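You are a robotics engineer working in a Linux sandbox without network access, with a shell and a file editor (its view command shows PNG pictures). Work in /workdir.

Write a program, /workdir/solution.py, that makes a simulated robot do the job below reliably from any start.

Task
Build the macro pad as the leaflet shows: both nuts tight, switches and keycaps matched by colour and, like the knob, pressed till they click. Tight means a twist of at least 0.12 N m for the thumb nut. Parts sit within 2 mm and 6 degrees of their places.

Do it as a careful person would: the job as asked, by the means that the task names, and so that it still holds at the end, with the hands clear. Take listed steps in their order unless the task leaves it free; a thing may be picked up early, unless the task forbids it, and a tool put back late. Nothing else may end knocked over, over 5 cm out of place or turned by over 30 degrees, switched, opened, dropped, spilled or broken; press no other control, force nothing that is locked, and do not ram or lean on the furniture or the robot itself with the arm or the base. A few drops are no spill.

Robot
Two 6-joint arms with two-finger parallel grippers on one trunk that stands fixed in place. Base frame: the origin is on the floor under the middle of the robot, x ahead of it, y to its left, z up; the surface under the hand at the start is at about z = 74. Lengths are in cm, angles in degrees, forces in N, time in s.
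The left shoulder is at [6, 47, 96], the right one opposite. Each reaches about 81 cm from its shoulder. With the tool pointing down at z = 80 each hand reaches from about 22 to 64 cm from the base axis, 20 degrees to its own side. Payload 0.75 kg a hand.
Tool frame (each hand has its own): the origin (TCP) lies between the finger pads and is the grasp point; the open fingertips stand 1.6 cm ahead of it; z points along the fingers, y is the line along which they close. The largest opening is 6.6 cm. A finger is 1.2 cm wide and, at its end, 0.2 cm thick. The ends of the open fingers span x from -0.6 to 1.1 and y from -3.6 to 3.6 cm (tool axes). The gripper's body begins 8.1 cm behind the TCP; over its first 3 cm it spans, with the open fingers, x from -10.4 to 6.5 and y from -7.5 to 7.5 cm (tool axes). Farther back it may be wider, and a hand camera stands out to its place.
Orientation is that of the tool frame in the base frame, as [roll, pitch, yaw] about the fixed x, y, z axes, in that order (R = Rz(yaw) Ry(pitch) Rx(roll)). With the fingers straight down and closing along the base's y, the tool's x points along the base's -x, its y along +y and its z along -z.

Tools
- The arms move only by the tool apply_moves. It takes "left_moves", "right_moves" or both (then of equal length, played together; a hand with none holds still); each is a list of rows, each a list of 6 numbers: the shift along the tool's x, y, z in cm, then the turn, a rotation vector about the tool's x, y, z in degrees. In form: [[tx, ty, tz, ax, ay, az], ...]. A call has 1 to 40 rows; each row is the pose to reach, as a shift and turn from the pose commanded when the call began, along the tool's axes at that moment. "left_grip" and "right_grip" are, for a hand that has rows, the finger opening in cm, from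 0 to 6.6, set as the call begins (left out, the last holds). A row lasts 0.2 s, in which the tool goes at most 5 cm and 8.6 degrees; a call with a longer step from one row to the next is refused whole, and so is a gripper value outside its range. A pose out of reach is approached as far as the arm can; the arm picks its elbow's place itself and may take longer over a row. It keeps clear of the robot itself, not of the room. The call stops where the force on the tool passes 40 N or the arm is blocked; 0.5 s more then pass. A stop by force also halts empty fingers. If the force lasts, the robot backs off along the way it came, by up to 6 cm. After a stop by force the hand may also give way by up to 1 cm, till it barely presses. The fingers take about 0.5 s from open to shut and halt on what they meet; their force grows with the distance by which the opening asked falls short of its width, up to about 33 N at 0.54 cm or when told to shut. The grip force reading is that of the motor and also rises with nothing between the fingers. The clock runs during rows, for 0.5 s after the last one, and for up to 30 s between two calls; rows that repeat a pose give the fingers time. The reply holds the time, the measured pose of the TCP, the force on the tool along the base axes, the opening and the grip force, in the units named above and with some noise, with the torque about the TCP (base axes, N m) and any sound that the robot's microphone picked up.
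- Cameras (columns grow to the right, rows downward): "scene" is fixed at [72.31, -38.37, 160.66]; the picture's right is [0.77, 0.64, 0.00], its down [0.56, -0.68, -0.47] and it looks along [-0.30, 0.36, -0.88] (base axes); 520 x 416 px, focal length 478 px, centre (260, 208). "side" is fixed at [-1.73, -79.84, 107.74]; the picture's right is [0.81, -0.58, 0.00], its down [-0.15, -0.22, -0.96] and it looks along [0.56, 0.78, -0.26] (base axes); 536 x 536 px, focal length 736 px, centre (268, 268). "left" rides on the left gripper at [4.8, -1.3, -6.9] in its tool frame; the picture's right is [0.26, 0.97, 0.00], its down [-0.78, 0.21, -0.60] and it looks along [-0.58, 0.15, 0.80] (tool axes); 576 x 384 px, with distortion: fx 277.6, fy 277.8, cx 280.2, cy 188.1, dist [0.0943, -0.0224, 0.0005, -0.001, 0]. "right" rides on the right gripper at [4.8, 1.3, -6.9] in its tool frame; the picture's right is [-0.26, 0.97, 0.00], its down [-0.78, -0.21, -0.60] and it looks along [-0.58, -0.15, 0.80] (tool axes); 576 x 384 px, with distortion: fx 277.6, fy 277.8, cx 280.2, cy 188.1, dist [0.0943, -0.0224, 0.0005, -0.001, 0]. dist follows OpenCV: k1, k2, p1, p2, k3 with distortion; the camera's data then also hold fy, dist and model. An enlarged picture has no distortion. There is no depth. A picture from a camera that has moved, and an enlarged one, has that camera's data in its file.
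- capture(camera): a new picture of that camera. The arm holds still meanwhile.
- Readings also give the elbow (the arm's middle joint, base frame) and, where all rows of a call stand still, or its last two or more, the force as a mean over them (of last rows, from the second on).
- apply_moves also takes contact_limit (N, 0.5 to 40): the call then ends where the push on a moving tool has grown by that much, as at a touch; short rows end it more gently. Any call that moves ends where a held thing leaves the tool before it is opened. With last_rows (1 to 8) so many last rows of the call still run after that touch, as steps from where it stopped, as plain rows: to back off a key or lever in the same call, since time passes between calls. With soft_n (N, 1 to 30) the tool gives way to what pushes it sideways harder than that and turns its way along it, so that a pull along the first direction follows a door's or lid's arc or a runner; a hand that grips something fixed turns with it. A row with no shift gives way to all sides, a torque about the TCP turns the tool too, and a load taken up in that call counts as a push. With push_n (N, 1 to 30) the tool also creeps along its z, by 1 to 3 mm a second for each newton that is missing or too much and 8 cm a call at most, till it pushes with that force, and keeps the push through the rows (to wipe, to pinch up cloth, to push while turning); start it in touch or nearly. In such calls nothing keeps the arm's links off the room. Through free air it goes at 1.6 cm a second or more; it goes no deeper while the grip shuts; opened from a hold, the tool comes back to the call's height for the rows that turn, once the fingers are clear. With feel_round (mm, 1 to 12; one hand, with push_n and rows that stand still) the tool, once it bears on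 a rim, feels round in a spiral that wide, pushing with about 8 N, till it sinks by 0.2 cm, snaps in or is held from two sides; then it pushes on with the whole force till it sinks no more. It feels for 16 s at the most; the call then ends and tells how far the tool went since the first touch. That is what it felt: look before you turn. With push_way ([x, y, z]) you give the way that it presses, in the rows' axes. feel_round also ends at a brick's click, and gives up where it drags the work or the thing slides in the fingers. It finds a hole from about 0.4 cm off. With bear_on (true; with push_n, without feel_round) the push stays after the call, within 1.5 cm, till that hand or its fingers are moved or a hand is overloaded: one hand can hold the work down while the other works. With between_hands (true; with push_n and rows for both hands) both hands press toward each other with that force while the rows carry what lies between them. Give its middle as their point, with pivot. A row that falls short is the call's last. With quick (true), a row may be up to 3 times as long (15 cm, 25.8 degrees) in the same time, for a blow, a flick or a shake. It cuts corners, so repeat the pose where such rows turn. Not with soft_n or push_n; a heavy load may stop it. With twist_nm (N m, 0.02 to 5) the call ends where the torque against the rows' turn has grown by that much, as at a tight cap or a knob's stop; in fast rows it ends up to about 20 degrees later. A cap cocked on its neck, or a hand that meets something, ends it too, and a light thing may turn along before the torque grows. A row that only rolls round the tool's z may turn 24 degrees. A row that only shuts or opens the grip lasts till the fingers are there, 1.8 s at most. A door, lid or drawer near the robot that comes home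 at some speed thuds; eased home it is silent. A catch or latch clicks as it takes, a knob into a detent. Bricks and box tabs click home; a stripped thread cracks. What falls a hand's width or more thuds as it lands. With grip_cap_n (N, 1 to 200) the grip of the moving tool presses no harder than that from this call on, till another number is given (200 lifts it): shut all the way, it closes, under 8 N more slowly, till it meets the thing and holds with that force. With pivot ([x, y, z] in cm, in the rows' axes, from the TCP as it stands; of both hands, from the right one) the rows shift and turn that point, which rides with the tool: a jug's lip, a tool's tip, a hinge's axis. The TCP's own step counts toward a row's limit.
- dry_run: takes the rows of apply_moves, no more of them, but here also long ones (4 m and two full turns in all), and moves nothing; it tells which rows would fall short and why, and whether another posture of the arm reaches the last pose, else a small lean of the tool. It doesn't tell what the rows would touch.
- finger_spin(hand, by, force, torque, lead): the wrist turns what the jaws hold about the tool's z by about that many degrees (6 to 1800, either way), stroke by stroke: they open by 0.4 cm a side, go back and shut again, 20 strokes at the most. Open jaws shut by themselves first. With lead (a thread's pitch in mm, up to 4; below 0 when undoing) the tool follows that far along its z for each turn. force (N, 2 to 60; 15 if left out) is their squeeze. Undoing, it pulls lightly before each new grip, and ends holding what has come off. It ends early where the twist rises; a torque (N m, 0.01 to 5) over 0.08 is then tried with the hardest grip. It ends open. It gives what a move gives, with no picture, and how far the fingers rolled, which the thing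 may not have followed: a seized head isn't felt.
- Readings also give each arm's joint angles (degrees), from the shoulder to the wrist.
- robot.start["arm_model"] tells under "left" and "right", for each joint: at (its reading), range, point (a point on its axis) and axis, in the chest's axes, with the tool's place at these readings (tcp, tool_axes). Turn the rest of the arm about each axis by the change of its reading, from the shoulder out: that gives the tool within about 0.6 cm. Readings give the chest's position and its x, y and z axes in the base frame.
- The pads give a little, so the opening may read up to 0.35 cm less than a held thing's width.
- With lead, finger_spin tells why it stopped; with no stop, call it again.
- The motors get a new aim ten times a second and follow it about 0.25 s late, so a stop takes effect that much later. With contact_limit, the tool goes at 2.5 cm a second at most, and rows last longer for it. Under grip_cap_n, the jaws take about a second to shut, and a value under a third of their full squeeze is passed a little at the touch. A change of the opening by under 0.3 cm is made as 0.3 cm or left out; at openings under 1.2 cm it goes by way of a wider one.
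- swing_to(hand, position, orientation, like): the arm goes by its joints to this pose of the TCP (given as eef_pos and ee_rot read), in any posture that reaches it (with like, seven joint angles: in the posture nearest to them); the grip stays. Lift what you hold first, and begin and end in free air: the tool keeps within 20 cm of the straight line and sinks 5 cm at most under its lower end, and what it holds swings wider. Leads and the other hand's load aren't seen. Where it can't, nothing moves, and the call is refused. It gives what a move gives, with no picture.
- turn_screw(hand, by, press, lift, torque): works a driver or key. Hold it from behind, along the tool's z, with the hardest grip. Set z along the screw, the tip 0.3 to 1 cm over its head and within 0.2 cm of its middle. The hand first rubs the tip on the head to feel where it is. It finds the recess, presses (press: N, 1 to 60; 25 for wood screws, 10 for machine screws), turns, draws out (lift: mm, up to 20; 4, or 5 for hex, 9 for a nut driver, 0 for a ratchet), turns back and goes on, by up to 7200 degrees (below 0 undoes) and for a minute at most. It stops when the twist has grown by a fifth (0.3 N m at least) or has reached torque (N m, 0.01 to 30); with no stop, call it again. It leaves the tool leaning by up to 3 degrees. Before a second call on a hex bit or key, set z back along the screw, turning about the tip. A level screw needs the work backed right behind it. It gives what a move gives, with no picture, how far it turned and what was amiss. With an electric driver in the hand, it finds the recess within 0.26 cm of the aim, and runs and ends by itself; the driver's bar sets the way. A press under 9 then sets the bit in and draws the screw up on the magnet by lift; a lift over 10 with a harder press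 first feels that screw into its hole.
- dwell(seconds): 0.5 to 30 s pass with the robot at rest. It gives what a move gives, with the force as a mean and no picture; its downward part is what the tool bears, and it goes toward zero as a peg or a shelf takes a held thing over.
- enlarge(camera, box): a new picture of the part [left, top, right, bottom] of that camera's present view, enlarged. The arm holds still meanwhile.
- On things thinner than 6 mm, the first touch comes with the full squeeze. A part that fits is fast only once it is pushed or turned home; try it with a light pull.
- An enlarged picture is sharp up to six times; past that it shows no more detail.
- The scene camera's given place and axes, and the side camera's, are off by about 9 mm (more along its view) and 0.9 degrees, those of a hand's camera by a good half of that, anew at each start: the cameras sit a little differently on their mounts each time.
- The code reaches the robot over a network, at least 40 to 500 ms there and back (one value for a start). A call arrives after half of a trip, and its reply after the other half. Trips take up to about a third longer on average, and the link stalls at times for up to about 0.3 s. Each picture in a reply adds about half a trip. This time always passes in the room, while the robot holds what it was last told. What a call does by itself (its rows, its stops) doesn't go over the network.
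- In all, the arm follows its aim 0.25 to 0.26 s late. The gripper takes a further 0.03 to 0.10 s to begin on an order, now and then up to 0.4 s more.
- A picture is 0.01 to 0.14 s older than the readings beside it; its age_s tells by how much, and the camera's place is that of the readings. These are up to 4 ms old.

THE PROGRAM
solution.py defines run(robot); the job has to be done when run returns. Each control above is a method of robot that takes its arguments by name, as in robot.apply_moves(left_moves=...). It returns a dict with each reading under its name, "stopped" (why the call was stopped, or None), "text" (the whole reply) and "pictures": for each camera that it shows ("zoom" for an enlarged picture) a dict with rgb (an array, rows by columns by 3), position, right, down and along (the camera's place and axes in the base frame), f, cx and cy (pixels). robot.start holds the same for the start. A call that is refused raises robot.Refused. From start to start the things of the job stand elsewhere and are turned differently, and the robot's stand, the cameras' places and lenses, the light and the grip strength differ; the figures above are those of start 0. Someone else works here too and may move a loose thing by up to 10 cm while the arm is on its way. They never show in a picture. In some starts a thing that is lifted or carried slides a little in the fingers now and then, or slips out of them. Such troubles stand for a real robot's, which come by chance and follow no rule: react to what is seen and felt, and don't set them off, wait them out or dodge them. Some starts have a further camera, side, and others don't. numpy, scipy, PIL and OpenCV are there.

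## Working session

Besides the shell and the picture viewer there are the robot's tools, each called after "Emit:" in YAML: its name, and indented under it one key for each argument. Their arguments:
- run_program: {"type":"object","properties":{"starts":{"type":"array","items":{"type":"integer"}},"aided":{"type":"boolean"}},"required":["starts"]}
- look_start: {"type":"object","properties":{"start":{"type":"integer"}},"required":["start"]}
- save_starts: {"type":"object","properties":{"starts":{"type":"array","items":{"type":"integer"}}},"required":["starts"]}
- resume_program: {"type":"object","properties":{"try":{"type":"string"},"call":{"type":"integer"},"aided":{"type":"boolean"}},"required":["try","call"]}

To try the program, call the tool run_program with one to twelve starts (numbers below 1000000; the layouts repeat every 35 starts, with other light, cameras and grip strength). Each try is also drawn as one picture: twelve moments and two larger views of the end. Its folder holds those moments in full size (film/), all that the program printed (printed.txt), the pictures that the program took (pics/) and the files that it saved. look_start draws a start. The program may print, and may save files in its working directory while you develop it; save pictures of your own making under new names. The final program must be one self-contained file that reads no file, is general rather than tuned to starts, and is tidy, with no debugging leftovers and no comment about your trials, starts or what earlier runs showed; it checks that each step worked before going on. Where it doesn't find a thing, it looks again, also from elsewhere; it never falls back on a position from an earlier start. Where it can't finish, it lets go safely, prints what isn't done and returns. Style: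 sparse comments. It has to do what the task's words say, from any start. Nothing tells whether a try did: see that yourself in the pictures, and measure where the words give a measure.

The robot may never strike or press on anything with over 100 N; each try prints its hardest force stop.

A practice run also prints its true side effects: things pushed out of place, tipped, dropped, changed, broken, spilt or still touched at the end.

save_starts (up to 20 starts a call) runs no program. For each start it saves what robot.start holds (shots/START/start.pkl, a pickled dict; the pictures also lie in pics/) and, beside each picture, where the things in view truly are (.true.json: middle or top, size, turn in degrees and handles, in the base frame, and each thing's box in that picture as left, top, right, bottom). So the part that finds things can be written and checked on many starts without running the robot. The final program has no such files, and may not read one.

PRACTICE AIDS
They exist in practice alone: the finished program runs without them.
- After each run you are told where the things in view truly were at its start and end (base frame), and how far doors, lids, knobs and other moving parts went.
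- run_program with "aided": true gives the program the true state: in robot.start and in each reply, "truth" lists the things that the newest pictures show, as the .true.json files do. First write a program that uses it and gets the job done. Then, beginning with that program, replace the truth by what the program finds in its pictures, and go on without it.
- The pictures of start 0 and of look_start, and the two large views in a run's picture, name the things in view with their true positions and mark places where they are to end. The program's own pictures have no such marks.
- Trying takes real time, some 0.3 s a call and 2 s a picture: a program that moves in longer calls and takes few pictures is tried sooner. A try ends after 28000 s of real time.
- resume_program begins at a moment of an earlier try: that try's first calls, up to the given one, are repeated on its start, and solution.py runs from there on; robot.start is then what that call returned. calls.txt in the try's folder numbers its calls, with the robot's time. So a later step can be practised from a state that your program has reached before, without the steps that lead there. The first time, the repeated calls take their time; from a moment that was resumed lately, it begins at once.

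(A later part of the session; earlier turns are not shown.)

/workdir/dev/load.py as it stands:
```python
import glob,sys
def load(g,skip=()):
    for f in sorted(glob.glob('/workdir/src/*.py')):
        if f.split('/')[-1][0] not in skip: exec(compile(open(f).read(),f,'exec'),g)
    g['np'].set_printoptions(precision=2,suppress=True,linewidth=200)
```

Emit:
run_program:
  starts: [140,160,161,163]

```text
start 140: the program ran to its end; ended at 2814 s after 1347 calls; force stops 0; side effects: none; picture: runs/047_start140/film.png
truly, at the start (base frame, cm): macro pad case middle [53.7, -0.1, 75.6], turned -90.0 degrees; circuit board middle [40.5, 14.6, 76.4], turned -151.0 degrees; switch plate middle [49.5, 21.2, 75.5], turned -79.0 degrees; thumb nut middle [38.1, -16.1, 74.5], turned 19.0 degrees; thumb nut middle [44.8, 3.1, 74.5], turned -123.0 degrees; pad switch middle [36.9, -3.9, 74.8], turned 94.0 degrees; pad switch middle [33.4, -11.2, 74.8], turned -12.0 degrees; pad switch middle [37.4, -19.8, 74.8], turned 108.0 degrees; pad switch middle [28.1, -28.8, 74.8], turned 131.0 degrees; pad switch middle [46.0, -18.9, 74.8], turned -119.0 degrees; pad switch middle [38.4, -11.8, 74.8], turned -106.0 degrees; pad switch middle [42.9, -22.5, 74.8], turned -66.0 degrees; pad keycap middle [43.6, -8.2, 74.6], turned -169.0 degrees; pad keycap middle [53.5, -17.5, 74.6], turned -151.0 degrees; pad keycap middle [49.8, -24.3, 74.6], turned -91.0 degrees; pad keycap middle [51.7, -28.2, 74.6], turned -98.0 degrees
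truly, at the end (base frame, cm): macro pad case middle [31.9, 6.5, 75.6], turned -38.0 degrees; circuit board middle [32.0, 6.7, 76.5], turned -38.0 degrees; switch plate middle [31.8, 6.4, 76.0], turned -38.0 degrees; thumb nut middle [26.8, 10.4, 76.8], turned 19.0 degrees; thumb nut middle [36.9, 2.6, 76.8], turned -160.0 degrees; pad switch middle [27.8, 7.6, 76.6], turned 52.0 degrees; pad switch middle [29.7, 10.1, 76.6], turned -38.0 degrees; pad switch middle [33.9, 2.8, 76.6], turned 142.0 degrees; pad switch middle [29.8, 6.0, 76.6], turned 142.0 degrees; pad switch middle [33.9, 6.9, 76.6], turned -128.0 degrees; pad switch middle [31.9, 4.4, 76.6], turned -128.0 degrees; pad switch middle [31.8, 8.5, 76.6], turned -38.0 degrees; pad keycap middle [31.9, 4.4, 77.5], turned -38.0 degrees; pad keycap middle [33.9, 6.9, 77.5], turned -38.0 degrees; pad keycap middle [29.8, 6.0, 77.5], turned 52.0 degrees; pad keycap middle [29.7, 10.1, 77.5], turned 52.0 degrees
The macro pad is built.

start 160: the program ran to its end; ended at 2343 s after 1410 calls; force stops 0; side effects: none; picture: runs/047_start160/film.png
truly, at the start (base frame, cm): macro pad case middle [49.0, 11.0, 75.6], turned -78.0 degrees; circuit board middle [33.7, 11.1, 75.3], turned 168.0 degrees; switch plate middle [51.0, 33.0, 75.5], turned -81.0 degrees; thumb nut middle [37.0, 21.8, 74.5], turned -137.0 degrees; thumb nut middle [36.3, 15.5, 74.5], turned -54.0 degrees; pad switch middle [34.2, 3.0, 74.8], turned -101.0 degrees; pad switch middle [19.6, 3.3, 74.8], turned -152.0 degrees; pad switch middle [32.0, -8.4, 74.8], turned 51.0 degrees; pad switch middle [28.7, -18.8, 74.8], turned -38.0 degrees; pad switch middle [37.9, 0.5, 74.8], turned 47.0 degrees;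 pad switch middle [39.9, -6.9, 74.8], turned -96.0 degrees; pad switch middle [36.4, -7.0, 74.8], turned -109.0 degrees; pad keycap middle [42.7, -2.5, 74.6], turned -119.0 degrees; pad keycap middle [47.3, -4.1, 74.6], turned -113.0 degrees; pad keycap middle [41.6, -13.8, 74.6], turned -121.0 degrees; pad keycap middle [56.8, -16.3, 74.6], turned 46.0 degrees
truly, at the end (base frame, cm): macro pad case middle [44.5, 13.4, 75.6], turned -111.0 degrees; circuit board middle [44.8, 13.3, 76.5], turned -111.0 degrees; switch plate middle [44.5, 13.4, 76.0], turned -111.0 degrees; thumb nut middle [42.3, 7.4, 76.8], turned -145.0 degrees; thumb nut middle [46.8, 19.4, 76.8], turned -86.0 degrees; pad switch middle [44.4, 17.6, 76.6], turned -111.0 degrees; pad switch middle [47.4, 16.5, 76.6], turned 159.0 degrees; pad switch middle [41.6, 10.3, 76.6], turned -21.0 degrees; pad switch middle [43.4, 15.2, 76.6], turned -111.0 degrees; pad switch middle [45.5, 11.6, 76.6], turned -21.0 degrees; pad switch middle [42.5, 12.8, 76.6], turned 159.0 degrees; pad switch middle [46.4, 14.1, 76.6], turned 159.0 degrees; pad keycap middle [42.5, 12.8, 77.5], turned 159.0 degrees; pad keycap middle [45.5, 11.6, 77.5], turned 159.0 degrees; pad keycap middle [43.4, 15.2, 77.5], turned 159.0 degrees; pad keycap middle [47.4, 16.5, 77.5], turned 69.0 degrees
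The macro pad is built.

start 161: the program ran to its end; ended at 2389 s after 1409 calls; force stops 0; side effects: none; picture: runs/047_start161/film.png
truly, at the start (base frame, cm): macro pad case middle [47.0, 8.0, 75.6], turned -90.0 degrees; circuit board middle [36.0, 14.2, 75.9], turned -140.0 degrees; switch plate middle [48.9, 31.2, 75.5], turned -73.0 degrees; thumb nut middle [31.9, 14.0, 74.5], turned -48.0 degrees; thumb nut middle [34.4, 5.3, 74.5], turned -110.0 degrees; pad switch middle [38.3, -5.1, 74.8], turned -135.0 degrees; pad switch middle [21.1, 2.5, 74.8], turned -20.0 degrees; pad switch middle [45.0, -20.2, 74.8], turned 160.0 degrees; pad switch middle [29.2, -22.1, 74.8], turned -149.0 degrees; pad switch middle [54.4, 5.9, 74.8], turned -79.0 degrees; pad switch middle [45.4, -7.6, 74.8], turned -77.0 degrees; pad switch middle [40.3, -14.5, 74.8], turned -119.0 degrees; pad keycap middle [52.4, -4.6, 74.6], turned -62.0 degrees; pad keycap middle [42.5, -2.8, 74.6], turned -100.0 degrees; pad keycap middle [38.1, -9.5, 74.6], turned -27.0 degrees; pad keycap middle [44.3, -12.7, 74.6], turned -120.0 degrees
truly, at the end (base frame, cm): macro pad case middle [45.2, 12.2, 75.6], turned -129.0 degrees; circuit board middle [45.4, 12.0, 76.5], turned -129.0 degrees; switch plate middle [45.2, 12.3, 76.0], turned -129.0 degrees; thumb nut middle [41.2, 7.2, 76.8], turned -51.0 degrees; thumb nut middle [49.2, 17.2, 76.8], turned -97.0 degrees; pad switch middle [46.4, 16.3, 76.6], turned -39.0 degrees; pad switch middle [48.9, 14.3, 76.6], turned 51.0 degrees; pad switch middle [41.5, 10.2, 76.6], turned 51.0 degrees; pad switch middle [44.8, 14.3, 76.6], turned 141.0 degrees; pad switch middle [45.6, 10.3, 76.6],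 turned 141.0 degrees; pad switch middle [43.1, 12.3, 76.6], turned -129.0 degrees; pad switch middle [47.2, 12.3, 76.6], turned 141.0 degrees; pad keycap middle [43.1, 12.3, 77.5], turned -129.0 degrees; pad keycap middle [45.6, 10.3, 77.5], turned 141.0 degrees; pad keycap middle [44.8, 14.3, 77.5], turned -129.0 degrees; pad keycap middle [48.9, 14.3, 77.5], turned -39.0 degrees
The macro pad is built.

start 163: the program ran to its end; ended at 2879 s after 1412 calls; force stops 0; side effects: none; picture: runs/047_start163/film.png
truly, at the start (base frame, cm): macro pad case middle [51.9, 1.2, 75.6], turned 99.0 degrees; circuit board middle [32.3, 24.0, 76.0], turned 178.0 degrees; switch plate middle [46.5, 23.9, 75.5], turned -87.0 degrees; thumb nut middle [34.4, 12.0, 74.5], turned 114.0 degrees; thumb nut middle [28.4, 0.9, 74.5], turned 159.0 degrees; pad switch middle [34.7, -8.9, 74.8], turned 128.0 degrees; pad switch middle [22.8, -7.1, 74.8], turned 137.0 degrees; pad switch middle [22.5, -11.7, 74.8], turned 126.0 degrees; pad switch middle [37.7, -17.2, 74.8], turned 18.0 degrees; pad switch middle [35.9, 7.7, 74.8], turned -148.0 degrees; pad switch middle [42.3, -11.6, 74.8], turned -68.0 degrees; pad switch middle [36.8, -21.1, 74.8], turned -91.0 degrees; pad keycap middle [38.6, 0.3, 74.6], turned -102.0 degrees; pad keycap middle [46.7, -12.4, 74.6], turned -68.0 degrees; pad keycap middle [50.4, -18.9, 74.6], turned -101.0 degrees; pad keycap middle [36.8, -30.8, 74.6], turned -145.0 degrees
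truly, at the end (base frame, cm): macro pad case middle [39.3, 7.2, 75.6], turned 27.0 degrees; circuit board middle [39.2, 7.5, 76.5], turned 27.0 degrees; switch plate middle [39.3, 7.2, 76.0], turned 27.0 degrees; thumb nut middle [45.0, 10.1, 76.8], turned 117.0 degrees; thumb nut middle [33.5, 4.4, 76.8], turned 155.0 degrees; pad switch middle [36.6, 4.0, 76.6], turned -153.0 degrees; pad switch middle [43.5, 7.5, 76.6], turned -153.0 degrees; pad switch middle [38.9, 5.2, 76.6], turned 117.0 degrees; pad switch middle [39.8, 9.2, 76.6], turned -64.0 degrees; pad switch middle [41.2, 6.4, 76.6], turned 27.0 degrees; pad switch middle [37.4, 8.1, 76.6], turned 26.0 degrees; pad keycap middle [41.2, 6.4, 77.5], turned -63.0 degrees; pad keycap middle [39.8, 9.2, 77.5], turned 27.0 degrees; pad keycap middle [38.9, 5.2, 77.5], turned 26.0 degrees; pad keycap middle [35.1, 6.9, 77.5], turned -63.0 degrees; pad keycap middle [37.4, 8.1, 77.5], turned 26.0 degrees
The macro pad is built.
```

View /workdir/runs/047_start140/film.png

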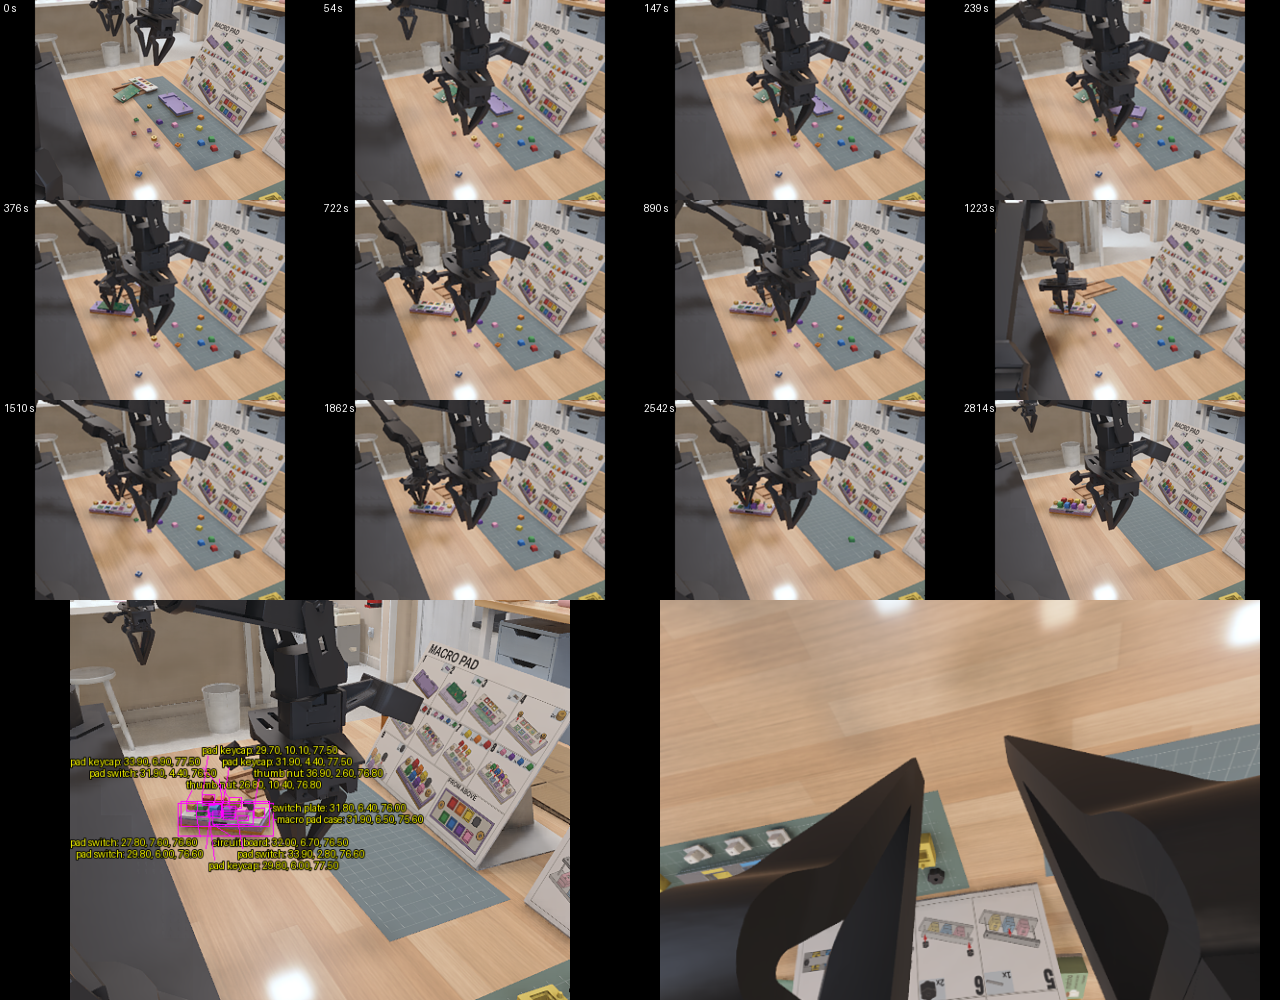

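```bash
cd /workdir; cp solution.py /workdir/dev/solution_047.py; ls runs/047_start140 runs/047_start140/film; cat runs/047_start140/printed.txt
```

```text
runs/047_start140:
calls.txt
film
film.png
pics
printed.txt
solution.py

runs/047_start140/film:
00_0s.png
01_54s.png
02_147s.png
03_239s.png
04_376s.png
05_722s.png
06_890s.png
07_1223s.png
08_1510s.png
09_1862s.png
10_2542s.png
11_2814s.png
The macro pad is built.
```

```bash
cd /workdir && cat dev/droptest.py; cat tools/cases.py
```

```text
import sys; sys.path.insert(0,'/workdir/dev')
from load import load; load(globals()); exec(open('/workdir/dev/wrap.py').read())
trace(Job,'take','put_down','tow','find_large','survey','offer','persist','recover','press','hunt','locate')
DUE=[None];JOB=[None]
_follow=Arm.follow
def follow(s,path,**k):
    job=JOB[0]
    if DUE[0] is not None and job.held is not None and job.held.kind not in LARGE and SEAT[0] is not None and len(path)>12:
        P=[s.tool(q) for q in path];over=[job.pad.margin(planar(p[:3,3]))<0.1 for p in P]
        ks=[i for i in range(3,len(path)-1) if over[i]==DUE[0]] or [len(path)-2]
        i=int(RNG.choice(ks));DUE[0]=None;_follow(s,path[:i-1],**k);s.play(path[i-1:i+2],grip=s.reading('width')+1.2);s.stay(0,3)
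        log('## DROP',job.held,P[i][:3,3],'over pad'*bool(over[i]));dump(job,f'{NCALL[0]}_drop.pk');raise Trouble('injected drop')
    return _follow(s,path,**k)
Arm.follow=follow
def nut(job,again,end):
    arm,seat,heights=job.builder,frame((*STUDS[end],DECK)),(0,.25,.5,.75)
    job.begin(again,seat,1)
    if not again or job.inspect('nut',seat,heights) is None:
        job.fetch('nut',None,seat);job.offer(seat);job.let_go(1.0)
    h=job.inspect('nut',seat,heights)
    if h is None:raise Trouble('nut not on stud')
    job.nuts[end]=True;job.mount('nut',lifted(seat,h))
def run(robot):
    global RNG
    job=JOB[0]=Job(robot);RNG=np.random.default_rng(int(abs(robot.start['left_eef_pos'][0])*1000))
    st=list(job.steps());st=st[:3]+[('nut',functools.partial(nut,job),0)]+st[5:9]+st[12:15]+st[19:]
    try:
        for k,a in enumerate(st):
            if k:dump(job,f'{NCALL[0]}_s{k}.pkl')
            SEAT[0]=None;DUE[0]=bool(RNG.random()<0.4) if k>2 and RNG.random()<0.8 else None
            n=NCALL[0];ok=job.persist(*a);log('== STEP',a[0],ok,NCALL[0]-n)
            if not ok:
                print('FAILED',a[0]);DUE[0]=None
                if k<3:break
                job.recover()
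            if not k:listing(job)
        job.withdraw()
    except Cap:print('CAP')
    print('end cpu',round(time.process_time()),'real',round(time.time()-T0))
import glob,re,sys
for d in sorted(glob.glob(f'/workdir/runs/{sys.argv[1]}_start*')):
    n=0;out=[];cur=None
    for l in open(d+'/log.txt'):
        m=re.match(r'(\d+) \d+s ',l)
        if m:n=int(m[1])
        if l.startswith('>> persist'):cur=[];name=l[11:].split('  ')[0].strip()[:16]
        if l.startswith('!!') and ("multiply" in l or 'injected' in l):cur.append(f'DROP{n}')
        elif l.startswith('!!') and cur is not None and len(cur)<7:cur.append(f'!{n}')
        m=re.match(r' +stray .* ([\d.]+) \[(.*)\] tilt (\d+) $',l)
        if m and cur is not None and int(m[3])>12 and len(cur)<6:cur.append(f'{n}:{m[1]}/z{m[2].split()[2]}/t{m[3]}')
        if l.startswith('== STEP') and cur and not(len(cur)==1):print(d[-3:],l[8:].strip(),' '.join(cur))
```

```bash
cd /workdir && cp dev/droptest.py solution.py
```

```text
(no output)
```

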